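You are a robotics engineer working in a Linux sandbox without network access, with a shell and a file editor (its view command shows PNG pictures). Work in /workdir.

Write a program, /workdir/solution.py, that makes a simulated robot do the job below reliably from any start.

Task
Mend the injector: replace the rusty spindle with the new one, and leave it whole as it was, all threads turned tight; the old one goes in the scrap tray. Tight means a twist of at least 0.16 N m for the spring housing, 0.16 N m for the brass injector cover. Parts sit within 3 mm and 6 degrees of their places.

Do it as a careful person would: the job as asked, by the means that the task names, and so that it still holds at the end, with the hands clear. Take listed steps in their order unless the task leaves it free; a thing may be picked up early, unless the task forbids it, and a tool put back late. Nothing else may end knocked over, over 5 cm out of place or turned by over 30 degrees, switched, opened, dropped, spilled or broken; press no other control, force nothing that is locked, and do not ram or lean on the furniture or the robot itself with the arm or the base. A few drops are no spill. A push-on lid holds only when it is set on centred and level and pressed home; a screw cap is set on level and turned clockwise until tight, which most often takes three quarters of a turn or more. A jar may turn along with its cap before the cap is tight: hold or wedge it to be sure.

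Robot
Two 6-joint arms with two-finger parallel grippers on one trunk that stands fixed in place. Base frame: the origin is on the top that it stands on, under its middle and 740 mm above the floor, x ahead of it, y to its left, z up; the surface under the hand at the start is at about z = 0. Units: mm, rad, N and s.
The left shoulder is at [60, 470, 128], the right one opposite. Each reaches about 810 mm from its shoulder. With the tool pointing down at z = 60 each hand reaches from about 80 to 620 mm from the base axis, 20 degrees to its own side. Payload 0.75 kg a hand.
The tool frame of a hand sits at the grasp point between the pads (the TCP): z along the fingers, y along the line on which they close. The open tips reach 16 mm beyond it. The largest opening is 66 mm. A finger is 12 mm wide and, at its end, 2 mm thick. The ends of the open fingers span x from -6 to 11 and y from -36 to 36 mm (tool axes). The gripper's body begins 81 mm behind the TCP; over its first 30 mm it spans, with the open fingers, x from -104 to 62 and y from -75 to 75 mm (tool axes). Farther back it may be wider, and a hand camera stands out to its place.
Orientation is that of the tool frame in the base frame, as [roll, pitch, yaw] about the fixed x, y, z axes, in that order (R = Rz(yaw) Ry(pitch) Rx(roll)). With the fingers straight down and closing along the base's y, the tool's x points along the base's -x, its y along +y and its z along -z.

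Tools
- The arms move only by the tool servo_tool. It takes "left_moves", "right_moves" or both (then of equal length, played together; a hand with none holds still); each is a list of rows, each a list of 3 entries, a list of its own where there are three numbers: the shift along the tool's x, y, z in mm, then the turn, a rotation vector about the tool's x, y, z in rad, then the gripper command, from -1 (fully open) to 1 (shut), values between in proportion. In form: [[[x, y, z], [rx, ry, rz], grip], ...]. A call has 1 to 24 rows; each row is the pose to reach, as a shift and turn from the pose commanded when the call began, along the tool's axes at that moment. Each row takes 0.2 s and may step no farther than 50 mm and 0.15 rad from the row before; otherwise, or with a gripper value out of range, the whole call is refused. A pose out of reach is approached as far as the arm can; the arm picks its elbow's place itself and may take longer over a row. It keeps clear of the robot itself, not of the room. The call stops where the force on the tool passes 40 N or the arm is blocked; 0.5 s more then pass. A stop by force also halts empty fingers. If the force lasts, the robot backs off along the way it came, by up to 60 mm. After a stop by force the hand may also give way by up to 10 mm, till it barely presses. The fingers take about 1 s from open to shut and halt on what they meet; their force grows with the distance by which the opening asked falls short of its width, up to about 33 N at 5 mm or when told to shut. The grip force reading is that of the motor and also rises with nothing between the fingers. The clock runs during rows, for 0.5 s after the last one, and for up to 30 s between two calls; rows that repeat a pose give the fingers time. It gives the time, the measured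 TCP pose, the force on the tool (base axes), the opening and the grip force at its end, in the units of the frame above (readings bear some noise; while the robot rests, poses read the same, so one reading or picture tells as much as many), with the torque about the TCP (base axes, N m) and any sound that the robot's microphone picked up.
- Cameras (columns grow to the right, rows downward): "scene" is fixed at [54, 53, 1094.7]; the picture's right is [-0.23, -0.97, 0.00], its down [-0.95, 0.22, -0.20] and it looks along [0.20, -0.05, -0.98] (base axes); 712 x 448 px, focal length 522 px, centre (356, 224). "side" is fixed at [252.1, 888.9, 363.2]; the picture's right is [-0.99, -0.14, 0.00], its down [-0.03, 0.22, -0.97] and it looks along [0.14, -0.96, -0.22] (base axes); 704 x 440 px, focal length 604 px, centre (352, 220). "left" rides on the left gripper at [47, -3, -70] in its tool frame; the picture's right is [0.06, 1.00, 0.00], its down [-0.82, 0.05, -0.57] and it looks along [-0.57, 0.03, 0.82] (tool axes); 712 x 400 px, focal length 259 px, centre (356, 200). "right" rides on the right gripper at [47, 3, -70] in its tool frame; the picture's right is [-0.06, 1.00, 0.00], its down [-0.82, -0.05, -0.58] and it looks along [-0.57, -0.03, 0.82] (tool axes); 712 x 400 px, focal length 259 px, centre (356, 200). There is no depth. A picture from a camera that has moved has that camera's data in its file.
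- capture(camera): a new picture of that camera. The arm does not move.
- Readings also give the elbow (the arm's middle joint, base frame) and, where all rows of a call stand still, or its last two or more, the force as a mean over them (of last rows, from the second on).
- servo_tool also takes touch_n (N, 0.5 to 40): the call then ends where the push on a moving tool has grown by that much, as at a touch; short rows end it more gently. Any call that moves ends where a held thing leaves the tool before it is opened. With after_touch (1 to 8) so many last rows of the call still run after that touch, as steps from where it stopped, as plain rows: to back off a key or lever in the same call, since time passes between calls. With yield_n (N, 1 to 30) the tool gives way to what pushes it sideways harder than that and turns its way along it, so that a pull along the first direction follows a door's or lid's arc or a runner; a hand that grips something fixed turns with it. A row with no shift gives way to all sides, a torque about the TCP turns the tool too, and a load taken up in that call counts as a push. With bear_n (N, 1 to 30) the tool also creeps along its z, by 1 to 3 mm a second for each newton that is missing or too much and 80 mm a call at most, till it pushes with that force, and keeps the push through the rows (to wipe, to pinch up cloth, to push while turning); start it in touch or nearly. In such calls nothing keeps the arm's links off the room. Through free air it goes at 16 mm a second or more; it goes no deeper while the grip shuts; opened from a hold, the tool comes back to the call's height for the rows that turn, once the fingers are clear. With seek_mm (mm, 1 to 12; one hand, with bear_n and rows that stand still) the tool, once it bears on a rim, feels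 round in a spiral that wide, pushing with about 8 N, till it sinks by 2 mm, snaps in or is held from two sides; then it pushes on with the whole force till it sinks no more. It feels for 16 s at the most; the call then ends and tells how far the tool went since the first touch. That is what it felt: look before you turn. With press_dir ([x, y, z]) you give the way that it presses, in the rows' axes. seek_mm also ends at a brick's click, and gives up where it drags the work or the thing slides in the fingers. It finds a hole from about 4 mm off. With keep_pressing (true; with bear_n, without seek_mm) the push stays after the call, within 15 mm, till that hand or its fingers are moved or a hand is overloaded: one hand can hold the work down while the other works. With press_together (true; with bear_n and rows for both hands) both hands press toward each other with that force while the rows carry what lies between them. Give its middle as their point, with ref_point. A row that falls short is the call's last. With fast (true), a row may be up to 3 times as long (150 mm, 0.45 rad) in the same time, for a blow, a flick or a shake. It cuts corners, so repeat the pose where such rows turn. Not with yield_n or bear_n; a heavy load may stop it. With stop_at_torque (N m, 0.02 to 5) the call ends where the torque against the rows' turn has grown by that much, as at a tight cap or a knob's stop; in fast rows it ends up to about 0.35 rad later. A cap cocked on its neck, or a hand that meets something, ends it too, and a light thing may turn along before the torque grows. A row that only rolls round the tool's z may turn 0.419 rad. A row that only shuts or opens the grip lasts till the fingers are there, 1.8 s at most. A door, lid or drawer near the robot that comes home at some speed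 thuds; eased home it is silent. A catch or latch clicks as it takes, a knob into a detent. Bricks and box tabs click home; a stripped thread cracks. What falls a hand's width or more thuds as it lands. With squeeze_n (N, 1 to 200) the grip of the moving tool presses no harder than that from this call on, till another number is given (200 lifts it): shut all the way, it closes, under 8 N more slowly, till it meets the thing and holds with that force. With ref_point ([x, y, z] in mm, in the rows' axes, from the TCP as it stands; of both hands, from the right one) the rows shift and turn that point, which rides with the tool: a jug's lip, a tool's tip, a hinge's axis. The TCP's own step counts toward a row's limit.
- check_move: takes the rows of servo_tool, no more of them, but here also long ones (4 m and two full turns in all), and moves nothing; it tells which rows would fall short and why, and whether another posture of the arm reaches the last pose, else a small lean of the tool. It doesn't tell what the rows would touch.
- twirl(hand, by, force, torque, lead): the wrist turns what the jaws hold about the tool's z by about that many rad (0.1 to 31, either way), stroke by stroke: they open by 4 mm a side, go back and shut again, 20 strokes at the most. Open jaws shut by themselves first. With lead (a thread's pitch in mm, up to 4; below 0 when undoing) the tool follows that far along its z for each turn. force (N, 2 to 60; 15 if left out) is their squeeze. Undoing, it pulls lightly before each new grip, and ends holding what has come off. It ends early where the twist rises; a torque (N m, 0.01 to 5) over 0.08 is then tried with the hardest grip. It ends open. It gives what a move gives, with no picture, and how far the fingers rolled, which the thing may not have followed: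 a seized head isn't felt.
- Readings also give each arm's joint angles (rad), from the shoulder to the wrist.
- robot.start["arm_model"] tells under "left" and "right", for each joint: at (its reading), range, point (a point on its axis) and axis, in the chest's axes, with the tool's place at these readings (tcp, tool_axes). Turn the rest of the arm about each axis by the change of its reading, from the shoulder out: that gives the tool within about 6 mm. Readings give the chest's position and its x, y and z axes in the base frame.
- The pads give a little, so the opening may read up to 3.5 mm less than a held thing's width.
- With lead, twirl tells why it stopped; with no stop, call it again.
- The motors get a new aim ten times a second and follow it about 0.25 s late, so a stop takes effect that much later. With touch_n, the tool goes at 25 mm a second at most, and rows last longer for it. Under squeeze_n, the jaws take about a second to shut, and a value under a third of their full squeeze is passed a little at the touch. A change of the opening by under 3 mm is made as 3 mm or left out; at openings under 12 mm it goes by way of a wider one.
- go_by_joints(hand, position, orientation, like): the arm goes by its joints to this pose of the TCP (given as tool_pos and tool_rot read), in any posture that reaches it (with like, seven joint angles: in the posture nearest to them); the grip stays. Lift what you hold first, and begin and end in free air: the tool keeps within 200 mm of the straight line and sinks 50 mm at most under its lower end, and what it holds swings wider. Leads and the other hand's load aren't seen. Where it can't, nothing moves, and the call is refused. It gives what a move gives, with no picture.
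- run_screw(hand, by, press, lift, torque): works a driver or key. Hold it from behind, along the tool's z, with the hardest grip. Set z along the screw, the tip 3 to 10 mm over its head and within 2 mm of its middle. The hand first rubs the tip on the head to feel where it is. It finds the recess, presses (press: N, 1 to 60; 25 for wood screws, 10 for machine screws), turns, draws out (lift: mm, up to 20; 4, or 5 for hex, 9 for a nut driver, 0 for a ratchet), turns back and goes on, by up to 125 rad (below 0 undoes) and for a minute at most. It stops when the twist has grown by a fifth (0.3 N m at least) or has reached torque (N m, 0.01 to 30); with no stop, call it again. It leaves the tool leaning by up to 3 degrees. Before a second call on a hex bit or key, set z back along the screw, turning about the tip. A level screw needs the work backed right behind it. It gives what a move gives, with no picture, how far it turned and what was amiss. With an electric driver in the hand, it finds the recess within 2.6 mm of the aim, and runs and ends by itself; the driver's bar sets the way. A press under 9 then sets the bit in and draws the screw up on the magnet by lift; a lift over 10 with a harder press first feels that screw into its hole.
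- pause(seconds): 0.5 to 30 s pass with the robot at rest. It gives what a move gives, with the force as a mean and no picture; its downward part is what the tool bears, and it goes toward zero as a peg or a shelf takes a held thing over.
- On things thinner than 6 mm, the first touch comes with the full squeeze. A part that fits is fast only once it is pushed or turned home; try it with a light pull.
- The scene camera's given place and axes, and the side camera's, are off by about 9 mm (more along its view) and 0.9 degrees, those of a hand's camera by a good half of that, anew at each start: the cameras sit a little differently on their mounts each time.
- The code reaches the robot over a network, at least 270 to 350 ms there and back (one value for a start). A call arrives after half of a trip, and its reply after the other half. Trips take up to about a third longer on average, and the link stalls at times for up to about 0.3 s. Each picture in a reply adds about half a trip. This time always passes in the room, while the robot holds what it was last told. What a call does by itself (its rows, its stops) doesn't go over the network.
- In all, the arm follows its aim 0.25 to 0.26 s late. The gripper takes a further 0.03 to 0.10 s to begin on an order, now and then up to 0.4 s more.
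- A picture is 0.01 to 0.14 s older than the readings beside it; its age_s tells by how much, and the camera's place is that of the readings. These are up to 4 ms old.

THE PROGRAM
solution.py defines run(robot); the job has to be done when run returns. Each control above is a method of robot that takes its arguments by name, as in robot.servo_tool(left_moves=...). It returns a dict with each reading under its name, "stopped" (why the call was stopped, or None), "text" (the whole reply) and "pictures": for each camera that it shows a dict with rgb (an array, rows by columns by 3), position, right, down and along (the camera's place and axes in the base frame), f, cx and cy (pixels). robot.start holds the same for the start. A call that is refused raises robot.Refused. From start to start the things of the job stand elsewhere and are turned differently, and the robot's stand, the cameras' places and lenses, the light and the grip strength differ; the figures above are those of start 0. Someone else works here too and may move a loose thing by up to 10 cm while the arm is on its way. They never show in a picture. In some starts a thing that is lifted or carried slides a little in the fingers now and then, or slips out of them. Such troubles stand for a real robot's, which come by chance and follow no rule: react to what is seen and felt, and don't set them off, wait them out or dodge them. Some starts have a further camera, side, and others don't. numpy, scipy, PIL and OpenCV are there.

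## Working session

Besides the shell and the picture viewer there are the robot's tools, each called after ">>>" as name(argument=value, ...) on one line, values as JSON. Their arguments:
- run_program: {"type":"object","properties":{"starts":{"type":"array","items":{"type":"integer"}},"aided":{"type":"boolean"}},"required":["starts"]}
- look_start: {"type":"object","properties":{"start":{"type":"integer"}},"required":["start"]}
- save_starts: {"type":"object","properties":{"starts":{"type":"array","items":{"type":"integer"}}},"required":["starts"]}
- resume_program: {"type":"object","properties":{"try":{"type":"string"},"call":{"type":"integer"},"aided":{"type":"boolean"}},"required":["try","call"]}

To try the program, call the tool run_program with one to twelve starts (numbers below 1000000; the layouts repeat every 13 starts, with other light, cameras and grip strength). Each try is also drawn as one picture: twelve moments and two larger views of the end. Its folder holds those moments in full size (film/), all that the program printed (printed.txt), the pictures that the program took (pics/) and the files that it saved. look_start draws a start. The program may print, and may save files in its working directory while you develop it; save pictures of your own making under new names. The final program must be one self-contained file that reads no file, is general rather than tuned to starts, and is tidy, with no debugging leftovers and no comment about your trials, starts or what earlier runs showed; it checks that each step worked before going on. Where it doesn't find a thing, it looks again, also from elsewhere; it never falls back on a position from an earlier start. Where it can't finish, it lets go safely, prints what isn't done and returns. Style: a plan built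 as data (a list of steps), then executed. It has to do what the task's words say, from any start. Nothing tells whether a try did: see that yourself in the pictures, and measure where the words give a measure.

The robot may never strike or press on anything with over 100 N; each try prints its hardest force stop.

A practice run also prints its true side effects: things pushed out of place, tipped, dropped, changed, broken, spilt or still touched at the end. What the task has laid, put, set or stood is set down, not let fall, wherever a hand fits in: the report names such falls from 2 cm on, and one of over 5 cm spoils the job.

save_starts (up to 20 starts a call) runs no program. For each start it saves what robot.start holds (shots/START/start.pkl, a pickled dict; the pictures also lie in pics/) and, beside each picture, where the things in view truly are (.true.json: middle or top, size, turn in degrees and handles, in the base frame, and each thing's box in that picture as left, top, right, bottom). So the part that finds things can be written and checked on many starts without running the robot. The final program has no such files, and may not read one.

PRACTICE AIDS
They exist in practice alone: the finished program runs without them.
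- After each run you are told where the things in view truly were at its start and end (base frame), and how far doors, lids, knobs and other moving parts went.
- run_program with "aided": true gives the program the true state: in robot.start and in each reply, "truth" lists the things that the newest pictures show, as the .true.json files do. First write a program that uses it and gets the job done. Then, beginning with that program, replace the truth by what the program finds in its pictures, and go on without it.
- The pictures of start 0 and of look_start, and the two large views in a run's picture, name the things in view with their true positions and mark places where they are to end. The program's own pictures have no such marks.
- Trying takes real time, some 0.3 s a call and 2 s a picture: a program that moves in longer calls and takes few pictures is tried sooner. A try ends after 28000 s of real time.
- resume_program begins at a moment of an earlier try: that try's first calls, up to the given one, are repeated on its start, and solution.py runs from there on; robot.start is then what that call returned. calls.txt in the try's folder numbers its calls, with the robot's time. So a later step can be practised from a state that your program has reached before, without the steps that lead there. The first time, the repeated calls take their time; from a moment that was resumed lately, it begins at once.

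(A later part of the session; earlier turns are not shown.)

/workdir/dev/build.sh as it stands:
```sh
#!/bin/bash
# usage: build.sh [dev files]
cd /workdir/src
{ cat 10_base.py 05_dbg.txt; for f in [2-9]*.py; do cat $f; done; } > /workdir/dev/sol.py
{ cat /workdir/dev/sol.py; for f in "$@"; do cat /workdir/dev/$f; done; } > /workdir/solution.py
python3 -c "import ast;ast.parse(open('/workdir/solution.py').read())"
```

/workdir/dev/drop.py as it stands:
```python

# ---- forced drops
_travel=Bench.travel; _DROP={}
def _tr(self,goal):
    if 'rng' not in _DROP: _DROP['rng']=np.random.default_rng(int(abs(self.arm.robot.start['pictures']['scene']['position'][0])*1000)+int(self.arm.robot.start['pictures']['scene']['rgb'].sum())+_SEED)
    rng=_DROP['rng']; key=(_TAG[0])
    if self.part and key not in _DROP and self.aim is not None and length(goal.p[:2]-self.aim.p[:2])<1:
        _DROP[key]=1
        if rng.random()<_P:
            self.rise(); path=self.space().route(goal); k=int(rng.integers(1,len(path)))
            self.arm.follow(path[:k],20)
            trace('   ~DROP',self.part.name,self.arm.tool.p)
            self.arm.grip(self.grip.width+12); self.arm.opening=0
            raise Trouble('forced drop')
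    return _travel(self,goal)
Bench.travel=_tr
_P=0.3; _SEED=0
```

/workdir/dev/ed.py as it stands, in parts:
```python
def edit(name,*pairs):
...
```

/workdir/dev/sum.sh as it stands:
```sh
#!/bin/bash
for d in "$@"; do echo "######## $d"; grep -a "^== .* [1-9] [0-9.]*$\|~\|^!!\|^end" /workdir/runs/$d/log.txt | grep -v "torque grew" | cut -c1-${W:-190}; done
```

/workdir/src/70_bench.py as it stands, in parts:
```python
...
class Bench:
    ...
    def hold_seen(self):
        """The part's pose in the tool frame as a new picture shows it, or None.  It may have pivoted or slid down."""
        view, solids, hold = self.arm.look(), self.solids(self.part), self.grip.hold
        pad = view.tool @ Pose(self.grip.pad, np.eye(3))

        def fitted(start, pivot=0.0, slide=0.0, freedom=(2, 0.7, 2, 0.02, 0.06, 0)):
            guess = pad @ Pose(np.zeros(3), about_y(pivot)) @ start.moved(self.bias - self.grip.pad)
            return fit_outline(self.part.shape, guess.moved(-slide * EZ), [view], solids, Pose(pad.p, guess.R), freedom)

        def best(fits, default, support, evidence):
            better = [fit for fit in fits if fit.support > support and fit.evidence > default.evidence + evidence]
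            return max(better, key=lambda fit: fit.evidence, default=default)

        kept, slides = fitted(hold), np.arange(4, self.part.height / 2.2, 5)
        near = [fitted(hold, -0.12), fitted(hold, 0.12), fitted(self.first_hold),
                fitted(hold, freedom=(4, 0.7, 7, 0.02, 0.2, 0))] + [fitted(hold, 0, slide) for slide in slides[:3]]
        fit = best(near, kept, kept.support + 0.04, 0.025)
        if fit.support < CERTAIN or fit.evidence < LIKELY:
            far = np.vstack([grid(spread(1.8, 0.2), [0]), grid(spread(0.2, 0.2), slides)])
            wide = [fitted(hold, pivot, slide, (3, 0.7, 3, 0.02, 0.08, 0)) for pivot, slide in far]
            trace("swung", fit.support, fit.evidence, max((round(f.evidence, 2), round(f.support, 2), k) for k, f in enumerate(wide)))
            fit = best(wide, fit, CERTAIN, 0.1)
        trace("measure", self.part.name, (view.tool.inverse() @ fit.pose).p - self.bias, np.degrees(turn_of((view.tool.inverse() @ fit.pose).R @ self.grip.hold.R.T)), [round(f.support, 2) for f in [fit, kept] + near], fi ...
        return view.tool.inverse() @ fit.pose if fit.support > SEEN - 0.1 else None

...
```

```bash
cd /workdir/dev; cat > e_tmp.py <<'EOF'
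from ed import edit
edit('70_bench.py', " + [fitted(hold, 0, slide) for slide in slides[:3]]", "")
EOF
python3 e_tmp.py && ./build.sh log.py && ls ../runs | tail -30 | tr '\n' ' '; 
export OPENBLAS_NUM_THREADS=1
(time python3 t24.py $(ls ../runs | grep '^025' | head -5) > /tmp/a.txt 2>&1) 2>/tmp/ta.txt &
(python3 t24.py $(ls ../runs | grep '^025' | tail -4) 023_start29 > /tmp/b.txt 2>&1) ; wait; cat /tmp/a.txt /tmp/b.txt /tmp/ta.txt
```

```text
022_start22 022_start23 022_start6 023_start25 023_start26 023_start27 023_start28 023_start29 023_start30 023_start31 023_start32 023_start37 024_start33 024_start34 024_start35 024_start36 024_start38 024_start39 024_start40 024_start41 024_start42 025_start25 025_start29 025_start43 025_start44 025_start45 025_start46 025_start47 025_start50 025_start51 025_start29 29 brass injector cover true 3 got 3.0 0.0 s 0.52 ev 0.42 best (0.58, 0.74, 19)
025_start29 82 new spindle true 0 got 0.0 1.0 s 0.43 ev 0.37 best (0.65, 0.74, 38)
025_start29 83 new spindle true 7 got 8.0 0.0 s 0.43 ev 0.37 best (0.7, 0.8, 29)
025_start29 84 new spindle true 7 got 7.0 1.0 s 0.45 ev 0.39 best (0.68, 0.78, 35)
176 6
brass injector cover 2 []
blue pressure spring 4 [(6, 3, 0.61)]
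rusty spindle 5 [(20, 4, 0.6)]
bronze spring collar 2 []
new spindle 3 [(20, 13, 0.61), (20, 15, 0.63)]
DZ 025_start50 118 blue pressure spring -7.0 [0.8, 0.8, 0.75, 0.8, 0.8, 0.79]
DZ 023_start29 63 rusty spindle -8.0 [0.63, 0.53, 0.55, 0.63, 0.53, 0.64]
023_start29 64 rusty spindle true 0 got 9.0 -7.0 s 0.58 ev 0.40 best (0.43, 0.54, 22)
023_start29 65 rusty spindle true 61 got 52.0 -10.0 s 0.54 ev 0.37 best (0.38, 0.58, 19)
023_start29 67 rusty spindle true 60 got 52.0 -9.0 s 0.55 ev 0.37 best (0.39, 0.46, 38)
023_start29 86 new spindle true 19 got None None s 0.32 ev 0.27 best (0.5, 0.59, 25)
023_start29 87 new spindle true 19 got None None s 0.34 ev 0.29 best (0.49, 0.57, 25)
023_start29 88 new spindle true 88 got None None s 0.25 ev 0.21 best (0.35, 0.42, 24)
211 9
spring housing 2 []
rusty spindle 4 [(20, 5, 0.63)]
new spindle 7 [(10, 4, 0.82)]
blue pressure spring 3 [(6, 3, 0.61)]
brass injector cover 3 []

real	0m38.593s
user	0m37.005s
sys	0m0.474s
```

```bash
cd /workdir/dev; sed -i 's/if fit.support < CERTAIN or fit.evidence < LIKELY:/if fit.support < CERTAIN + 0.08 or fit.evidence < LIKELY:/' ../src/70_bench.py && ./build.sh log.py
export OPENBLAS_NUM_THREADS=1
(time python3 t24.py $(ls ../runs | grep '^025' | head -5) $(ls ../runs | grep '^021') > /tmp/a.txt 2>&1) 2>/tmp/ta.txt &
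(python3 t24.py $(ls ../runs | grep '^025' | tail -4) $(ls ../runs | grep '^023') > /tmp/b.txt 2>&1) ; wait; cat /tmp/a.txt /tmp/b.txt /tmp/ta.txt
```

```text
025_start25 100 blue pressure spring true 0 got 2.0 -7.0 s 0.67 ev 0.49 best (0.61, 0.78, 22)
025_start29 29 brass injector cover true 3 got 3.0 0.0 s 0.52 ev 0.42 best (0.58, 0.74, 19)
025_start29 82 new spindle true 0 got 0.0 1.0 s 0.43 ev 0.37 best (0.65, 0.74, 38)
025_start29 83 new spindle true 7 got 8.0 0.0 s 0.43 ev 0.37 best (0.7, 0.8, 29)
025_start29 84 new spindle true 7 got 7.0 1.0 s 0.45 ev 0.39 best (0.68, 0.78, 35)
021_start16 100 blue pressure spring true 1 got 10.0 -13.0 s 0.55 ev 0.40 best (0.5, 0.65, 20)
509 61
spring housing 9 []
rusty spindle 4 [(8, 7, 0.66)]
blue pressure spring 5 [(5, 7, 0.63)]
new spindle 2 []
bronze spring collar 5 []
brass injector cover 8 []
DZ 025_start50 118 blue pressure spring -7.0 [0.8, 0.8, 0.75, 0.8, 0.8, 0.79]
023_start25 56 blue pressure spring true 11 got 24.0 -5.0 s 0.67 ev 0.48 best (0.59, 0.76, 6)
023_start27 64 rusty spindle true 1 got 9.0 6.0 s 0.54 ev 0.41 best (0.42, 0.55, 9)
023_start29 63 rusty spindle true 0 got 8.0 -8.0 s 0.63 ev 0.43 best (0.44, 0.65, 27)
023_start29 64 rusty spindle true 0 got 9.0 -7.0 s 0.58 ev 0.40 best (0.43, 0.54, 22)
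023_start29 65 rusty spindle true 61 got 52.0 -10.0 s 0.54 ev 0.37 best (0.38, 0.58, 19)
023_start29 67 rusty spindle true 60 got 52.0 -9.0 s 0.55 ev 0.37 best (0.39, 0.46, 38)
023_start29 86 new spindle true 19 got None None s 0.32 ev 0.27 best (0.5, 0.59, 25)
023_start29 87 new spindle true 19 got None None s 0.34 ev 0.29 best (0.49, 0.57, 25)
023_start29 88 new spindle true 88 got None None s 0.25 ev 0.21 best (0.35, 0.42, 24)
023_start37 78 new spindle true 98 got 95.0 -6.0 s 0.66 ev 0.27 best (0.28, 0.68, 26)
534 59
spring housing 2 []
rusty spindle 10 [(20, 6, 0.6), (16, 10, 0.7)]
new spindle 5 []
blue pressure spring 9 [(10, 5, 0.66)]
bronze spring collar 5 []
brass injector cover 3 []

real	2m14.134s
user	2m11.514s
sys	0m0.836s
```

```bash
cd /workdir/dev; sed -i 's/if fit.support < CERTAIN + 0.08 or/if fit.support < CERTAIN or/' ../src/70_bench.py && ./build.sh log.py; grep -n "fit.support < CERTAIN" ../solution.py; cp -r ../src ../src_v4
```

```text
1344:        if fit.support < CERTAIN or fit.evidence < LIKELY:
```

>>> run_program(starts=[45,58,29,50,48,49,52,53,56], aided=true)

```text
start 45: the program ran to its end; ended at 1590 s after 716 calls; force stops 0; side effects: none; picture: runs/026_start45/film.png
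truly, at the start (base frame, mm): new spindle middle [96.0, -139.0, 10.0], turned 114.0 degrees; brass injector cover middle [240.0, 200.0, 114.0], turned -90.0 degrees; scrap tray top [315.0, 52.0, 4.0], turned 72.0 degrees; leaflet middle [552.0, 183.0, 133.0], turned -85.0 degrees
truly, at the end (base frame, mm): new spindle middle [240.0, 200.0, 102.0], turned -117.0 degrees; brass injector cover middle [240.0, 200.0, 114.0], turned -55.0 degrees; rusty spindle middle [319.0, 54.0, 14.0], turned -58.0 degrees; scrap tray top [315.0, 52.0, 4.0], turned 72.0 degrees
Trouble in the step 'fit the collar': the bronze spring collar is no longer there
The injector is mended.

start 58: the program ran to its end; ended at 1472 s after 663 calls; force stops 0; side effects: none; picture: runs/026_start58/film.png
truly, at the start (base frame, mm): new spindle middle [96.0, -139.0, 10.0], turned 114.0 degrees; brass injector cover middle [240.0, 200.0, 114.0], turned -90.0 degrees; scrap tray top [315.0, 52.0, 4.0], turned 72.0 degrees; leaflet middle [552.0, 183.0, 133.0], turned -85.0 degrees; scrap tray middle [315.0, 52.0, 14.0], turned 72.0 degrees
truly, at the end (base frame, mm): new spindle middle [240.0, 200.0, 102.0], turned -126.0 degrees; brass injector cover middle [240.0, 200.0, 114.0], turned -60.0 degrees; rusty spindle middle [315.0, 58.0, 14.0], turned -20.0 degrees; scrap tray top [315.0, 52.0, 4.0], turned 72.0 degrees
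The injector is mended.

start 29: the program ran to its end; ended at 1343 s after 636 calls; force stops 0; side effects: none; picture: runs/026_start29/film.png
truly, at the start (base frame, mm): new spindle middle [156.0, 72.0, 38.0], turned 33.0 degrees; brass injector cover middle [140.0, 150.0, 114.0], turned -90.0 degrees; scrap tray top [230.0, -70.0, 4.0], turned -90.0 degrees; leaflet middle [386.0, 277.0, 133.0], turned -105.0 degrees; wax tin middle [527.0, -461.0, 23.0], turned -83.0 degrees; carton middle [540.0, -340.0, 45.0], turned -90.0 degrees
truly, at the end (base frame, mm): new spindle middle [140.0, 150.0, 102.0], turned 18.0 degrees; brass injector cover middle [140.0, 150.0, 114.0], turned -59.0 degrees; rusty spindle middle [230.0, -61.0, 14.0], turned 173.0 degrees; scrap tray top [230.0, -70.0, 4.0], turned -90.0 degrees; leaflet middle [386.0, 277.0, 133.0], turned -105.0 degrees; wax tin middle [527.0, -461.0, 23.0], turned -83.0 degrees; carton middle [540.0, -340.0, 45.0], turned -90.0 degrees
Trouble in the step 'fit the spring': the blue pressure spring did not slide on
The injector is mended.

start 50: the program ran to its end; ended at 1444 s after 655 calls; force stops 0; side effects: none; picture: runs/026_start50/film.png
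truly, at the start (base frame, mm): new spindle middle [242.0, 69.0, 10.0], turned 172.0 degrees; brass injector cover middle [240.0, 200.0, 114.0], turned -90.0 degrees; scrap tray top [330.0, -20.0, 4.0], turned -90.0 degrees; leaflet middle [465.0, 301.0, 133.0], turned -83.0 degrees; wax tin middle [627.0, -411.0, 23.0], turned -83.0 degrees
truly, at the end (base frame, mm): new spindle middle [240.0, 200.0, 102.0], turned 26.0 degrees; brass injector cover middle [240.0, 200.0, 114.0], turned -60.0 degrees; rusty spindle middle [341.0, -19.0, 14.0], turned -178.0 degrees; scrap tray top [330.0, -20.0, 4.0], turned -90.0 degrees; leaflet middle [465.0, 301.0, 133.0], turned -83.0 degrees; wax tin middle [627.0, -411.0, 23.0], turned -83.0 degrees
The injector is mended.

start 48: the program ran to its end; ended at 1337 s after 633 calls; force stops 0; side effects: none; picture: runs/026_start48/film.png
truly, at the start (base frame, mm): new spindle middle [134.0, 45.0, 38.0], turned -152.0 degrees; brass injector cover middle [240.0, 200.0, 114.0], turned -90.0 degrees; scrap tray top [330.0, -20.0, 4.0], turned -90.0 degrees; leaflet middle [454.0, 294.0, 133.0], turned -79.0 degrees; spindle block middle [109.0, 89.0, 15.0], turned -96.0 degrees; wax tin middle [627.0, -411.0, 23.0], turned -83.0 degrees
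truly, at the end (base frame, mm): new spindle middle [240.0, 200.0, 102.0], turned -73.0 degrees; brass injector cover middle [240.0, 200.0, 114.0], turned -58.0 degrees; rusty spindle middle [328.0, -14.0, 14.0], turned -146.0 degrees; scrap tray top [330.0, -20.0, 4.0], turned -90.0 degrees; leaflet middle [454.0, 294.0, 133.0], turned -79.0 degrees; wax tin middle [627.0, -411.0, 23.0], turned -83.0 degrees
The injector is mended.

start 49: the program ran to its end; ended at 1380 s after 634 calls; force stops 0; side effects: none; picture: runs/026_start49/film.png
truly, at the start (base frame, mm): new spindle middle [184.0, 276.0, 38.0], turned 72.0 degrees; brass injector cover middle [190.0, 200.0, 114.0], turned -90.0 degrees; scrap tray top [280.0, -20.0, 4.0], turned -90.0 degrees; wax tin middle [577.0, -411.0, 23.0], turned -83.0 degrees; leaflet middle [531.0, 187.0, 133.0], turned -83.0 degrees; carton middle [590.0, -290.0, 45.0], turned -90.0 degrees
truly, at the end (base frame, mm): new spindle middle [190.0, 200.0, 102.0], turned 88.0 degrees; brass injector cover middle [190.0, 200.0, 114.0], turned -114.0 degrees; rusty spindle middle [279.0, -12.0, 14.0], turned -176.0 degrees; scrap tray top [280.0, -20.0, 4.0], turned -90.0 degrees; wax tin middle [577.0, -411.0, 23.0], turned -83.0 degrees; carton middle [590.0, -290.0, 45.0], turned -90.0 degrees
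The injector is mended.

start 52: the program ran to its end; ended at 1358 s after 630 calls; force stops 0; side effects: none; picture: runs/026_start52/film.png
truly, at the start (base frame, mm): new spindle middle [286.0, 129.0, 38.0], turned 158.0 degrees; brass injector cover middle [340.0, 200.0, 114.0], turned -90.0 degrees; scrap tray top [430.0, -20.0, 4.0], turned -90.0 degrees; steel wear strip middle [163.0, 680.0, 6.0], turned -102.0 degrees; leaflet middle [664.0, 179.0, 133.0], turned -107.0 degrees
truly, at the end (base frame, mm): new spindle middle [340.0, 200.0, 102.0], turned -98.0 degrees; brass injector cover middle [340.0, 200.0, 114.0], turned -58.0 degrees; rusty spindle middle [435.0, -15.0, 14.0], turned -48.0 degrees; scrap tray top [430.0, -20.0, 4.0], turned -90.0 degrees; steel wear strip middle [163.0, 680.0, 6.0], turned -102.0 degrees
The injector is mended.

start 53: the program ran to its end; ended at 1335 s after 605 calls; force stops 0; side effects: none; picture: runs/026_start53/film.png
truly, at the start (base frame, mm): new spindle middle [268.0, 126.0, 38.0], turned -62.0 degrees; brass injector cover middle [240.0, 200.0, 114.0], turned -90.0 degrees; scrap tray top [330.0, -20.0, 4.0], turned -90.0 degrees; leaflet middle [450.0, 304.0, 133.0], turned -76.0 degrees; carton middle [626.0, 730.0, 23.0], turned -85.0 degrees; wax tin middle [627.0, -411.0, 23.0], turned -83.0 degrees
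truly, at the end (base frame, mm): new spindle middle [240.0, 200.0, 102.0], turned -45.0 degrees; brass injector cover middle [240.0, 200.0, 114.0], turned -59.0 degrees; rusty spindle middle [327.0, -16.0, 14.0], turned -31.0 degrees; scrap tray top [330.0, -20.0, 4.0], turned -90.0 degrees; leaflet middle [450.0, 304.0, 133.0], turned -76.0 degrees
The injector is mended.

start 56: the program ran to its end; ended at 1463 s after 702 calls; force stops 0; side effects: none; picture: runs/026_start56/film.png
truly, at the start (base frame, mm): new spindle middle [142.0, 124.0, 38.0], turned -27.0 degrees; brass injector cover middle [140.0, 200.0, 114.0], turned -90.0 degrees; scrap tray top [230.0, -20.0, 4.0], turned -90.0 degrees; leaflet middle [320.0, 292.0, 133.0], turned -78.0 degrees; wax tin middle [527.0, -411.0, 23.0], turned -83.0 degrees; carton middle [540.0, -290.0, 45.0], turned -90.0 degrees
truly, at the end (base frame, mm): new spindle middle [140.0, 200.0, 102.0], turned -41.0 degrees; brass injector cover middle [140.0, 200.0, 114.0], turned -58.0 degrees; rusty spindle middle [234.0, -23.0, 14.0], turned 123.0 degrees; scrap tray top [230.0, -20.0, 4.0], turned -90.0 degrees; leaflet middle [320.0, 292.0, 133.0], turned -78.0 degrees; wax tin middle [527.0, -411.0, 23.0], turned -83.0 degrees; carton middle [540.0, -290.0, 45.0], turned -90.0 degrees
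Trouble in the step 'fit the spring housing': the spring housing is not where it was
The injector is mended.
```

```bash
cd /workdir; dev/sum.sh $(ls runs | grep '^026'); ls runs/026_start45; tail -5 runs/026_start45/calls.txt
```

```text
######## 026_start29
   ~moved 215.90 brass injector cover [139.0, 149.0, 119.0] -> [138.0, 150.0, 133.0] 3 tool [127.87 140.41 147.23]
   ~moved 336.10 spring housing [141.0, 149.0, 121.0] -> [141.0, 149.0, 140.0] 3 tool [129.19 138.87 154.76]
   ~moved 481.40 brass injector cover [202.0, 301.0, 40.0] -> [130.0, 330.0, 40.0] 0 tool [246.99 347.82 115.79]
   ~moved 573.30 rusty spindle [230.0, -69.0, 20.0] -> [230.0, -61.0, 14.0] 99 tool [215.1  -65.7   37.66]
!! Trouble in the step 'fit the spring': the blue pressure spring did not slide on
== fit the spring 1 740.00
!! The injector is mended.
end 1342.70 559.52 cpu 67.95 MB 317
######## 026_start45
   ~moved 314.10 brass injector cover [240.0, 200.0, 119.0] -> [239.0, 201.0, 131.0] 2 tool [235.89 197.7  146.85]
   ~moved 444.60 spring housing [240.0, 199.0, 121.0] -> [239.0, 200.0, 134.0] 2 tool [236.49 197.43 143.63]
   ~moved 698.60 rusty spindle [314.0, 49.0, 19.0] -> [319.0, 54.0, 14.0] 99 tool [327.8   63.7   30.46]
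   ~moved 959.30 bronze spring collar [250.0, 339.0, 6.0] -> [200.0, 364.0, 6.0] 0 tool [250.42 331.98  32.42]
!! Trouble in the step 'fit the collar': the bronze spring collar is no longer there
== fit the collar 1 959.30
!! The injector is mended.
end 1589.70 661.72 cpu 99.36 MB 317
######## 026_start48
   ~moved 222.80 brass injector cover [241.0, 201.0, 119.0] -> [239.0, 202.0, 135.0] 2 tool [246.38 203.49 158.91]
   ~moved 344.10 spring housing [240.0, 200.0, 121.0] -> [240.0, 202.0, 137.0] 1 tool [247.18 202.04 146.67]
   ~moved 583.70 rusty spindle [331.0, -21.0, 19.0] -> [328.0, -14.0, 14.0] 99 tool [331.25  -6.63  36.61]
!! The injector is mended.
end 1337.20 550.52 cpu 67.54 MB 332
######## 026_start49
   ~moved 225.00 brass injector cover [190.0, 201.0, 119.0] -> [191.0, 203.0, 136.0] 1 tool [183.91 200.35 158.42]
   ~moved 354.90 spring housing [191.0, 199.0, 121.0] -> [192.0, 200.0, 139.0] 1 tool [185.1  197.06 154.72]
   ~moved 598.60 rusty spindle [281.0, -19.0, 18.0] -> [279.0, -12.0, 14.0] 99 tool [273.26  -4.27  35.28]
!! The injector is mended.
end 1380.30 546.08 cpu 66.82 MB 314
######## 026_start50
   ~moved 243.30 brass injector cover [240.0, 199.0, 119.0] -> [239.0, 199.0, 135.0] 2 tool [245.19 199.44 155.15]
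   ~moved 375.20 spring housing [240.0, 200.0, 121.0] -> [241.0, 203.0, 137.0] 1 tool [244.83 202.69 147.57]
   ~moved 618.40 rusty spindle [334.0, -24.0, 19.0] -> [341.0, -19.0, 14.0] 98 tool [345.88   1.62  32.28]
!! The injector is mended.
end 1444.20 586.75 cpu 73.57 MB 313
######## 026_start52
   ~moved 219.30 brass injector cover [340.0, 200.0, 119.0] -> [338.0, 201.0, 123.0] 1 tool [344.14 206.42 145.41]
   ~moved 343.20 spring housing [340.0, 200.0, 121.0] -> [339.0, 201.0, 134.0] 1 tool [344.72 206.03 143.61]
   ~moved 598.80 rusty spindle [428.0, -22.0, 20.0] -> [435.0, -15.0, 14.0] 98 tool [442.83   7.44  31.57]
   ~moved 783.80 blue pressure spring [340.0, 199.0, 122.0] -> [341.0, 199.0, 118.0] 0 tool [350.12 200.72 132.46]
!! The injector is mended.
end 1358.00 564.84 cpu 72.56 MB 332
######## 026_start53
   ~moved 225.70 brass injector cover [240.0, 200.0, 119.0] -> [239.0, 201.0, 133.0] 1 tool [233.15 189.64 149.03]
   ~moved 346.60 spring housing [240.0, 199.0, 121.0] -> [238.0, 200.0, 137.0] 1 tool [233.44 189.48 147.44]
   ~moved 582.00 rusty spindle [329.0, -25.0, 20.0] -> [327.0, -16.0, 14.0] 99 tool [323.42 -15.9   35.49]
!! The injector is mended.
end 1334.80 540.99 cpu 61.59 MB 312
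######## 026_start56
   ~moved 236.90 brass injector cover [140.0, 200.0, 119.0] -> [141.0, 202.0, 135.0] 1 tool [136.75 201.98 152.07]
   ~moved 362.90 spring housing [141.0, 201.0, 121.0] -> [141.0, 204.0, 138.0] 2 tool [136.05 204.58 153.24]
   ~moved 610.70 rusty spindle [230.0, -20.0, 18.0] -> [235.0, -24.0, 14.0] 98 tool [248.34 -13.31  32.09]
   ~moved 915.10 spring housing [360.0, 0.0, 32.0] -> [323.0, -79.0, 32.0] 0 tool [358.4    3.77  95.33]
!! Trouble in the step 'fit the spring housing': the spring housing is not where it was
== fit the spring housing 1 920.30
!! The injector is mended.
end 1462.80 591.97 cpu 76.18 MB 330
######## 026_start58
   ~moved 322.10 brass injector cover [240.0, 201.0, 119.0] -> [239.0, 202.0, 136.0] 1 tool [236.06 199.48 159.83]
   ~moved 442.90 spring housing [240.0, 200.0, 121.0] -> [239.0, 203.0, 137.0] 1 tool [235.79 199.42 147.16]
   ~moved 602.10 brass injector cover [348.0, 372.0, 40.0] -> [271.0, 436.0, 40.0] 0 tool [239.88 198.73 173.38]
   ~moved 688.50 rusty spindle [316.0, 49.0, 19.0] -> [315.0, 58.0, 14.0] 98 tool [318.26  68.87  32.42]
!! The injector is mended.
end 1471.50 622.54 cpu 95.53 MB 324
calls.txt
film
film.png
log.txt
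pics
printed.txt
solution.py
views.pkl
712 1576.0 s capture
713 1581.2 s servo_tool
714 1581.6 s capture
715 1585.8 s servo_tool
716 1589.7 s servo_tool
```

View /workdir/runs/026_start45/film.png

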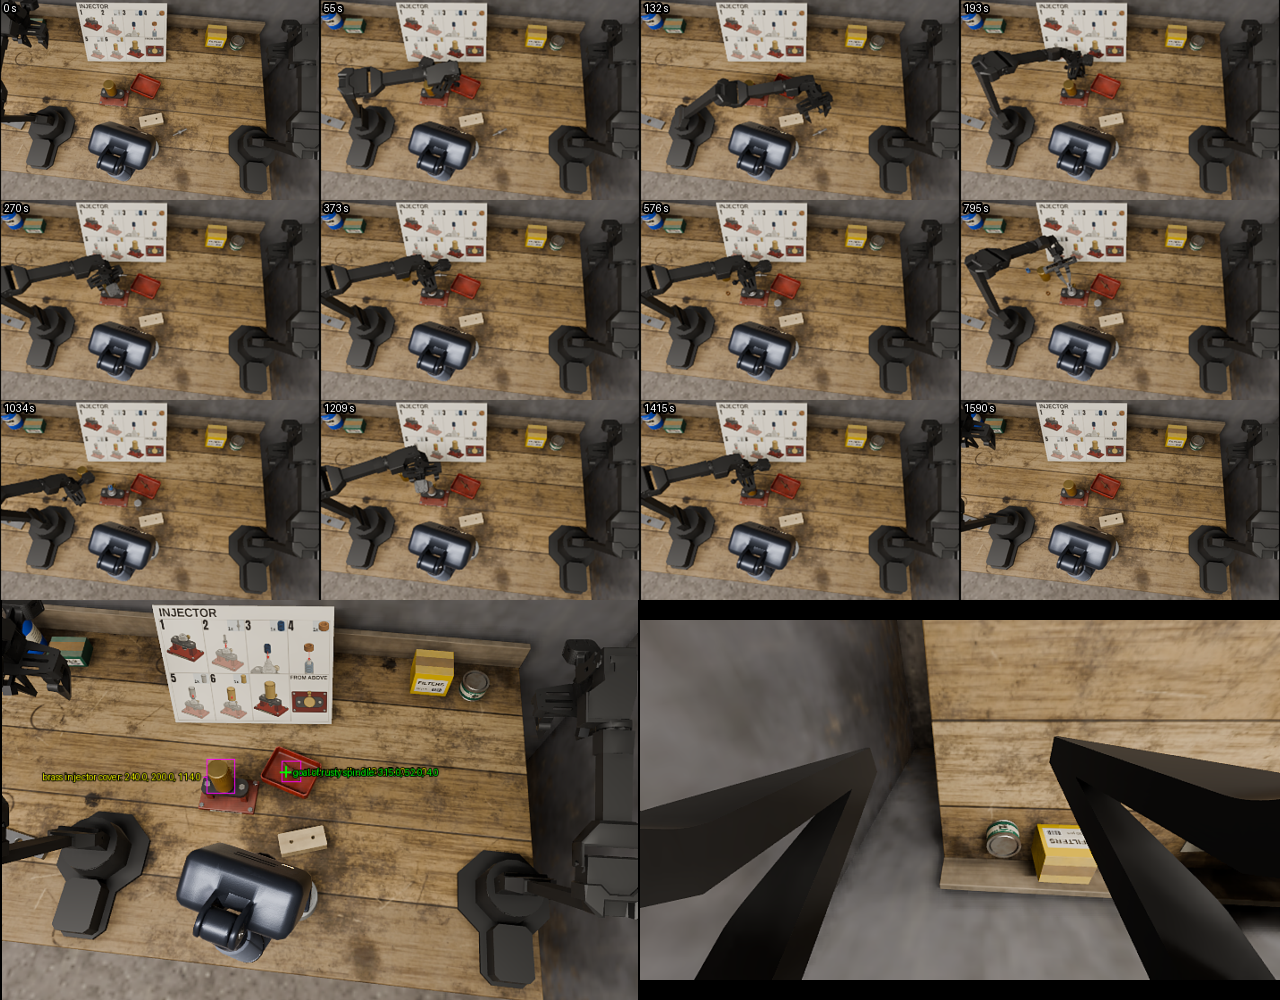

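```bash
cd /workdir; grep -a "snug\|tight" runs/026_start45/log.txt | head -50; sed -n '/== fit the spring 0/,/== fit the collar/p' runs/026_start29/log.txt | cut -c1-220; sed -i 's/^_P=.*/_P=0.2; _SEED=5/' dev/drop.py; dev/build.sh log.py drop.py
```

```text
== tighten the spring housing 0 1193.70
snug -1.53 0.05 0.20
snug -1.50 0.05 0.24
snug -1.48 0.06 0.27
snug -1.45 0.05 0.26
snug -1.43 0.06 0.30
snug -1.40 0.05 0.29
snug -1.38 0.06 0.31
snug -1.36 0.06 0.27
snug -1.34 0.06 0.34
== tighten the cover 0 1440.80
snug -1.52 0.05 0.20
snug -1.51 0.06 0.27
snug -1.48 0.06 0.31
snug -1.46 0.06 0.30
snug -1.44 0.06 0.35
== fit the spring 0 684.50
   [view 89]
   [view 90]
   [view 91]
refit blue pressure spring [243.71 346.1    0.23] [ 0.03 -0.01  0.36] 0.89 588
notice leaflet 0.90 112
notice scrap tray 0.00 0
notice brass injector cover 0.73 341
notice spindle block 0.00 0
notice blue pressure spring 0.89 588
notice bronze spring collar 0.88 159
notice spring housing 0.65 320
notice rusty spindle 0.00 0
  way left 2.40 4.76 [-0.05 -0.07  2.59 -0.63  0.92  2.34]
   [view 92]
refit blue pressure spring [244.97 347.27   0.11] [ 1.26  1.16 -0.12] 0.69 198
   [view 93]
refit blue pressure spring [244.82 346.97  -0.08] [-0.15 -0.3  -0.19] 0.65 198
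closed blue pressure spring 18.30 | true [106. 209.  13.] tilt 1
   [view 94]
measure blue pressure spring [10.26  0.55 20.91] [-1.37  2.5   0.94] [0.7, 0.7, 0.71, 0.71, 0.7, 0.7] 130
bias blue pressure spring [ 0.27 -0.01 -0.49] [ 0.88  0.51 -0.16]
   [view 95]
measure blue pressure spring [10.11  0.54 20.95] [-0.96 -0.17  0.72] [0.74, 0.74, 0.74, 0.72, 0.74, 0.74] 128
   [view 96]
measure blue pressure spring [11.47 -0.24 18.98] [ 3.23  4.21 -2.67] [0.74, 0.74, 0.72, 0.73, 0.7, 0.73] 131
   [view 97]
measure blue pressure spring [11.64 -0.51 18.59] [ 0.95 -0.31 -0.84] [0.76, 0.76, 0.76, 0.77, 0.69, 0.76] 129
aligned blue pressure spring [ 0.37 -0.26 37.26] | true [ -2.  -3. 154.] tilt 6
  want 132.00 [  0.64  -4.1  140.67]
   [view 98]
measure blue pressure spring [10.9   0.16 20.16] [-2.48  0.61  2.16] [0.73, 0.73, 0.73, 0.74, 0.73, 0.73] 129
inserted blue pressure spring [ 0.46 -5.84 35.03] [-0.06  0.04  1.  ] | true [ -2.  -6. 152.] tilt 4
!! Trouble in the step 'fit the spring': the blue pressure spring did not slide on
== fit the spring 1 740.00
   [view 99]
measure blue pressure spring [11.13  0.33 19.15] [ 0.67  0.25 -0.59] [0.79, 0.79, 0.79, 0.7, 0.79, 0.73] 130
   [view 100]
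measure blue pressure spring [11.11  0.36 19.16] [ 0.07  0.   -0.06] [0.79, 0.79, 0.67, 0.69, 0.79, 0.68] 129
aligned blue pressure spring [ 0.51  0.21 37.02] | true [ -2.   1. 154.] tilt 1
  want 132.00 [  0.47  -0.1  130.58]
  want 122.00 [  0.8   -0.54 121.21]
  want 112.00 [  1.16  -0.54 111.53]
   [view 101]
measure blue pressure spring [14.32 -0.65 16.74] [ 0.35  9.82 -0.33] [0.7, 0.62, 0.64, 0.7, 0.63, 0.59] 112
inserted blue pressure spring [ 5.45  0.32 -0.02] [-0.17 -0.01  0.99] | true [ -1.   0. 118.] tilt 0
   [view 102]
   [view 103]
   [view 104]
refit blue pressure spring [125.76 140.76 105.23] [-1.48  0.17  0.23] 0.78 468
notice leaflet 0.90 52
notice scrap tray 0.85 117
notice brass injector cover 0.76 473
notice spindle block 0.85 291
notice bronze spring collar 0.88 318
notice spring housing 0.82 155
notice rusty spindle 0.81 245
== fit the collar 0 783.50
```

>>> run_program(starts=[54,55,57,59,60,61,62,63,64], aided=true)

```text
start 54: the program ran to its end; ended at 1846 s after 799 calls; force stops 0; side effects: none; picture: runs/027_start54/film.png
truly, at the start (base frame, mm): new spindle middle [109.0, 123.0, 38.0], turned 124.0 degrees; brass injector cover middle [140.0, 200.0, 114.0], turned -90.0 degrees; scrap tray top [230.0, -20.0, 4.0], turned -90.0 degrees; leaflet middle [436.0, 284.0, 133.0], turned -82.0 degrees; wax tin middle [527.0, -411.0, 23.0], turned -83.0 degrees; carton middle [540.0, -290.0, 45.0], turned -90.0 degrees
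truly, at the end (base frame, mm): new spindle middle [140.0, 200.0, 102.0], turned 139.0 degrees; brass injector cover middle [140.0, 200.0, 114.0], turned 108.0 degrees; rusty spindle middle [227.0, -14.0, 14.0], turned -44.0 degrees; scrap tray top [229.0, -24.0, 4.0], turned -92.0 degrees; wax tin middle [527.0, -411.0, 23.0], turned -83.0 degrees; leaflet middle [441.0, 286.0, 133.0], turned -81.0 degrees; carton middle [540.0, -290.0, 45.0], turned -90.0 degrees
Trouble in the step 'unscrew the spring housing and set it aside': forced drop
Trouble in the step 'fit the spring housing': forced drop
Trouble in the step 'fit the cover': forced drop
The injector is mended.

start 55: the program ran to its end; ended at 1611 s after 711 calls; force stops 0; side effects: none; picture: runs/027_start55/film.png
truly, at the start (base frame, mm): new spindle middle [156.0, 72.0, 38.0], turned 33.0 degrees; brass injector cover middle [140.0, 150.0, 114.0], turned -90.0 degrees; scrap tray top [230.0, -70.0, 4.0], turned -90.0 degrees; leaflet middle [386.0, 277.0, 133.0], turned -105.0 degrees; wax tin middle [527.0, -461.0, 23.0], turned -83.0 degrees; carton middle [540.0, -340.0, 45.0], turned -90.0 degrees
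truly, at the end (base frame, mm): new spindle middle [140.0, 150.0, 102.0], turned 17.0 degrees; blue pressure spring middle [238.0, 391.0, 10.0], turned 2.0 degrees; spring housing middle [233.0, 42.0, 32.0], turned -90.0 degrees; brass injector cover middle [202.0, 301.0, 40.0], turned -9.0 degrees; rusty spindle middle [230.0, -63.0, 14.0], turned 176.0 degrees; scrap tray top [230.0, -70.0, 4.0], turned -90.0 degrees; leaflet middle [386.0, 277.0, 133.0], turned -105.0 degrees; wax tin middle [527.0, -461.0, 23.0], turned -83.0 degrees; carton middle [540.0, -340.0, 45.0], turned -90.0 degrees
Trouble in the step 'set the collar aside': forced drop
Trouble in the step 'fit the spring': forced drop
Trouble in the step 'fit the spring': the hand has no room to place the blue pressure spring
Trouble in the step 'fit the spring': the fingers did not close properly on the blue pressure spring
Trouble in the step 'fit the spring': the fingers did not close properly on the blue pressure spring
Trouble in the step 'fit the spring': the left arm fell short
Trouble in the step 'fit the spring': the fingers did not close properly on the blue pressure spring
Trouble in the step 'fit the spring': the left arm fell short
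Trouble in the step 'fit the spring': the fingers did not close properly on the blue pressure spring
Trouble in the step 'fit the spring': the left arm fell short
Trouble in the step 'fit the spring': the fingers did not close properly on the blue pressure spring
Not done: fit the spring; fit the collar; fit the spring housing; tighten the spring housing; fit the cover; tighten the cover

start 57: the program ran to its end; ended at 2701 s after 1091 calls; force stops 0; side effects: none; picture: runs/027_start57/film.png
truly, at the start (base frame, mm): new spindle middle [173.0, 71.0, 38.0], turned -168.0 degrees; brass injector cover middle [240.0, 200.0, 114.0], turned -90.0 degrees; scrap tray top [330.0, -20.0, 4.0], turned -90.0 degrees; leaflet middle [478.0, 310.0, 133.0], turned -77.0 degrees; wax tin middle [627.0, -411.0, 23.0], turned -83.0 degrees
truly, at the end (base frame, mm): new spindle middle [229.0, 173.0, 100.0], turned -132.0 degrees; blue pressure spring middle [335.0, 291.0, 13.0], turned -120.0 degrees; bronze spring collar middle [352.0, 131.0, 6.0], turned -75.0 degrees; spring housing middle [293.0, 340.0, 32.0], turned -33.0 degrees; brass injector cover middle [337.0, 223.0, 40.0], turned -32.0 degrees; rusty spindle middle [330.0, -11.0, 14.0], turned -25.0 degrees; scrap tray top [330.0, -20.0, 4.0], turned -90.0 degrees; leaflet middle [478.0, 310.0, 133.0], turned -77.0 degrees
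Trouble in the step 'fit the new spindle': forced drop
Trouble in the step 'fit the new spindle': the new spindle is nowhere to be seen
Trouble in the step 'fit the new spindle': the new spindle is nowhere to be seen
Trouble in the step 'fit the new spindle': the new spindle is nowhere to be seen
Trouble in the step 'fit the new spindle': the new spindle is nowhere to be seen
Trouble in the step 'fit the new spindle': the new spindle is nowhere to be seen
Trouble in the step 'fit the new spindle': the new spindle is nowhere to be seen
Trouble in the step 'fit the new spindle': the new spindle is nowhere to be seen
Trouble in the step 'fit the new spindle': the new spindle is nowhere to be seen
Trouble in the step 'fit the new spindle': the new spindle is nowhere to be seen
Not done: fit the new spindle; fit the spring; fit the collar; fit the spring housing; tighten the spring housing; fit the cover; tighten the cover

start 59: the program ran to its end; ended at 1163 s after 486 calls; force stops 3, the hardest at 43 N; side effects: tin tipped; tin was pushed out of place; picture: runs/027_start59/film.png
truly, at the start (base frame, mm): new spindle middle [191.0, 186.0, 38.0], turned 100.0 degrees; brass injector cover middle [140.0, 200.0, 114.0], turned -90.0 degrees; scrap tray top [230.0, -20.0, 4.0], turned -90.0 degrees; leaflet middle [470.0, 165.0, 133.0], turned -87.0 degrees; wax tin middle [527.0, -411.0, 23.0], turned -83.0 degrees; carton middle [526.0, 730.0, 23.0], turned -85.0 degrees; carton middle [540.0, -290.0, 45.0], turned -90.0 degrees
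truly, at the end (base frame, mm): new spindle middle [140.0, 200.0, 102.0], turned 87.0 degrees; blue pressure spring middle [362.0, 408.0, 13.0], turned -20.0 degrees; bronze spring collar middle [281.0, 379.0, 6.0], turned -45.0 degrees; spring housing middle [291.0, 129.0, 32.0], turned -40.0 degrees; brass injector cover middle [278.0, 270.0, 40.0], turned -26.0 degrees; rusty spindle middle [237.0, -19.0, 14.0], turned 164.0 degrees; scrap tray top [230.0, -20.0, 4.0], turned -90.0 degrees; wax tin middle [527.0, -411.0, 23.0], turned -83.0 degrees; carton middle [540.0, -290.0, 45.0], turned -90.0 degrees
Trouble in the step 'set the spring aside': forced drop
Trouble in the step 'fit the spring': forced drop
Trouble in the step 'fit the spring': the left arm fell short
Trouble in the step 'fit the spring': the left arm was stopped: stopped in row 8 (left hand): the force on the tool passed its limit at 40 N (the readings are from after the stop); the commanded pose is now the measured one
Trouble in the step 'fit the spring': the blue pressure spring is not where it was
Trouble in the step 'fit the spring': the left arm fell short
Trouble in the step 'fit the spring': the left arm was stopped: stopped in row 2 (left hand): the arm was blocked (hand on something outside); the commanded pose is now the measured one
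Trouble in the step 'fit the spring': the left arm fell short
Trouble in the step 'fit the spring': the left arm was stopped: stopped in row 2 (left hand): the force on the tool passed its limit at 43 N (the readings are from after the stop); the commanded pose is now the measured one
Trouble in the step 'fit the spring': the left arm fell short
Trouble in the step 'fit the spring': the left arm was stopped: stopped in row 2 (left hand): the force on the tool passed its limit at 41 N (the readings are from after the stop); the commanded pose is now the measured one
Not done: fit the spring; fit the collar; fit the spring housing; tighten the spring housing; fit the cover; tighten the cover

start 60: the program ran to its end; ended at 1402 s after 650 calls; force stops 0; side effects: none; picture: runs/027_start60/film.png
truly, at the start (base frame, mm): new spindle middle [134.0, 44.0, 38.0], turned 53.0 degrees; brass injector cover middle [190.0, 200.0, 114.0], turned -90.0 degrees; scrap tray top [280.0, -20.0, 4.0], turned -90.0 degrees; leaflet middle [408.0, 287.0, 133.0], turned -95.0 degrees; wax tin middle [577.0, -411.0, 23.0], turned -83.0 degrees; carton middle [590.0, -290.0, 45.0], turned -90.0 degrees
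truly, at the end (base frame, mm): new spindle middle [190.0, 200.0, 102.0], turned 129.0 degrees; brass injector cover middle [190.0, 200.0, 114.0], turned -53.0 degrees; rusty spindle middle [283.0, -13.0, 14.0], turned -173.0 degrees; scrap tray top [280.0, -20.0, 4.0], turned -90.0 degrees; leaflet middle [408.0, 287.0, 133.0], turned -95.0 degrees; wax tin middle [577.0, -411.0, 23.0], turned -83.0 degrees; carton middle [590.0, -290.0, 45.0], turned -90.0 degrees
The injector is mended.

start 61: the program ran to its end; ended at 2379 s after 940 calls; force stops 0; side effects: none; picture: runs/027_start61/film.png
truly, at the start (base frame, mm): new spindle middle [134.0, 45.0, 38.0], turned -152.0 degrees; brass injector cover middle [240.0, 200.0, 114.0], turned -90.0 degrees; scrap tray top [330.0, -20.0, 4.0], turned -90.0 degrees; leaflet middle [454.0, 294.0, 133.0], turned -79.0 degrees; spindle block middle [109.0, 89.0, 15.0], turned -96.0 degrees; wax tin middle [627.0, -411.0, 23.0], turned -83.0 degrees
truly, at the end (base frame, mm): new spindle middle [240.0, 200.0, 102.0], turned -70.0 degrees; blue pressure spring middle [240.0, 200.0, 118.0], turned -60.0 degrees; bronze spring collar middle [366.0, 205.0, 10.0], turned -74.0 degrees; spring housing middle [202.0, 68.0, 18.0], turned 59.0 degrees; brass injector cover middle [258.0, 350.0, 40.0], turned -42.0 degrees; rusty spindle middle [299.0, -1.0, 24.0], turned 96.0 degrees; scrap tray top [330.0, -20.0, 4.0], turned -90.0 degrees; leaflet middle [454.0, 294.0, 133.0], turned -79.0 degrees
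Trouble in the step 'unscrew the spring housing and set it aside': forced drop
Trouble in the step 'set the collar aside': forced drop
Trouble in the step 'lay the rusty spindle in the scrap tray': forced drop
Trouble in the step 'lay the rusty spindle in the scrap tray': the rusty spindle is nowhere to be seen
Trouble in the step 'fit the new spindle': forced drop
Trouble in the step 'fit the collar': the bronze spring collar is out of reach
Trouble in the step 'fit the collar': the bronze spring collar is out of reach
Trouble in the step 'fit the collar': there is no way to take the bronze spring collar
Trouble in the step 'fit the collar': the bronze spring collar is out of reach
Trouble in the step 'fit the collar': there is no way to take the bronze spring collar
Trouble in the step 'fit the collar': the bronze spring collar is out of reach
Trouble in the step 'fit the collar': the bronze spring collar is not where it was
Trouble in the step 'fit the collar': there is no way to take the bronze spring collar
Trouble in the step 'fit the collar': the bronze spring collar is out of reach
Trouble in the step 'fit the collar': the bronze spring collar is not where it was
Not done: fit the collar; fit the spring housing; tighten the spring housing; fit the cover; tighten the cover

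start 62: the program ran to its end; ended at 1670 s after 751 calls; force stops 0; side effects: inj spindle old was dropped, not set down; picture: runs/027_start62/film.png
truly, at the start (base frame, mm): new spindle middle [184.0, 276.0, 38.0], turned 72.0 degrees; brass injector cover middle [190.0, 200.0, 114.0], turned -90.0 degrees; scrap tray top [280.0, -20.0, 4.0], turned -90.0 degrees; leaflet middle [531.0, 187.0, 133.0], turned -83.0 degrees; wax tin middle [577.0, -411.0, 23.0], turned -83.0 degrees; carton middle [590.0, -290.0, 45.0], turned -90.0 degrees
truly, at the end (base frame, mm): new spindle middle [190.0, 200.0, 102.0], turned 88.0 degrees; brass injector cover middle [190.0, 200.0, 114.0], turned -88.0 degrees; rusty spindle middle [282.0, -26.0, 14.0], turned 92.0 degrees; scrap tray top [279.0, -20.0, 4.0], turned -90.0 degrees; wax tin middle [577.0, -411.0, 23.0], turned -83.0 degrees; carton middle [590.0, -290.0, 45.0], turned -90.0 degrees
Trouble in the step 'lay the rusty spindle in the scrap tray': forced drop
Trouble in the step 'fit the spring': forced drop
Trouble in the step 'fit the spring': the blue pressure spring is not where it was
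Trouble in the step 'fit the spring housing': forced drop
The injector is mended.

start 63: the program ran to its end; ended at 2530 s after 1087 calls; force stops 0; side effects: none; picture: runs/027_start63/film.png
truly, at the start (base frame, mm): new spindle middle [242.0, 69.0, 10.0], turned 172.0 degrees; brass injector cover middle [240.0, 200.0, 114.0], turned -90.0 degrees; scrap tray top [330.0, -20.0, 4.0], turned -90.0 degrees; leaflet middle [465.0, 301.0, 133.0], turned -83.0 degrees; wax tin middle [627.0, -411.0, 23.0], turned -83.0 degrees
truly, at the end (base frame, mm): new spindle middle [242.0, 69.0, 10.0], turned 172.0 degrees; bronze spring collar middle [339.0, 171.0, 6.0], turned -75.0 degrees; spring housing middle [330.0, 259.0, 32.0], turned -31.0 degrees; brass injector cover middle [291.0, 339.0, 40.0], turned -33.0 degrees; rusty spindle middle [240.0, 200.0, 102.0], turned -90.0 degrees; scrap tray top [330.0, -20.0, 4.0], turned -90.0 degrees; leaflet middle [465.0, 301.0, 133.0], turned -83.0 degrees
Trouble in the step 'set the spring aside': forced drop
Trouble in the step 'set the spring aside': the blue pressure spring is nowhere to be seen
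Trouble in the step 'set the spring aside': the blue pressure spring is nowhere to be seen
Trouble in the step 'set the spring aside': the blue pressure spring is nowhere to be seen
Trouble in the step 'set the spring aside': the blue pressure spring is nowhere to be seen
Trouble in the step 'set the spring aside': the blue pressure spring is nowhere to be seen
Trouble in the step 'set the spring aside': the blue pressure spring is nowhere to be seen
Trouble in the step 'set the spring aside': the blue pressure spring is nowhere to be seen
Trouble in the step 'set the spring aside': the blue pressure spring is nowhere to be seen
Trouble in the step 'set the spring aside': the blue pressure spring is nowhere to be seen
Not done: set the spring aside; draw the rusty spindle out; lay the rusty spindle in the scrap tray; fit the new spindle; fit the spring; fit the collar; fit the spring housing; tighten the spring housing; fit the cover; tighten the cover

start 64: the program ran to its end; ended at 2219 s after 962 calls; force stops 0; side effects: none; picture: runs/027_start64/film.png
truly, at the start (base frame, mm): new spindle middle [146.0, 56.0, 10.0], turned -104.0 degrees; brass injector cover middle [340.0, 200.0, 114.0], turned -90.0 degrees; scrap tray top [430.0, -20.0, 4.0], turned -90.0 degrees; leaflet middle [633.0, 289.0, 133.0], turned -74.0 degrees; spindle block middle [244.0, 43.0, 15.0], turned -102.0 degrees
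truly, at the end (base frame, mm): new spindle middle [340.0, 200.0, 102.0], turned -72.0 degrees; brass injector cover middle [340.0, 200.0, 114.0], turned -59.0 degrees; rusty spindle middle [432.0, -16.0, 14.0], turned -27.0 degrees; scrap tray top [430.0, -20.0, 4.0], turned -90.0 degrees; steel wear strip middle [163.0, 680.0, 6.0], turned -102.0 degrees
Trouble in the step 'set the spring aside': forced drop
Trouble in the step 'fit the new spindle': the left arm was stopped: stopped in row 1 (left hand): the held thing left the tool; the commanded pose is now the measured one
Trouble in the step 'fit the spring': the left arm fell short
Trouble in the step 'fit the spring': the left arm fell short
Trouble in the step 'fit the spring': the left arm fell short
Trouble in the step 'fit the spring': the left arm fell short
Trouble in the step 'fit the spring': the left arm fell short
The injector is mended.
```

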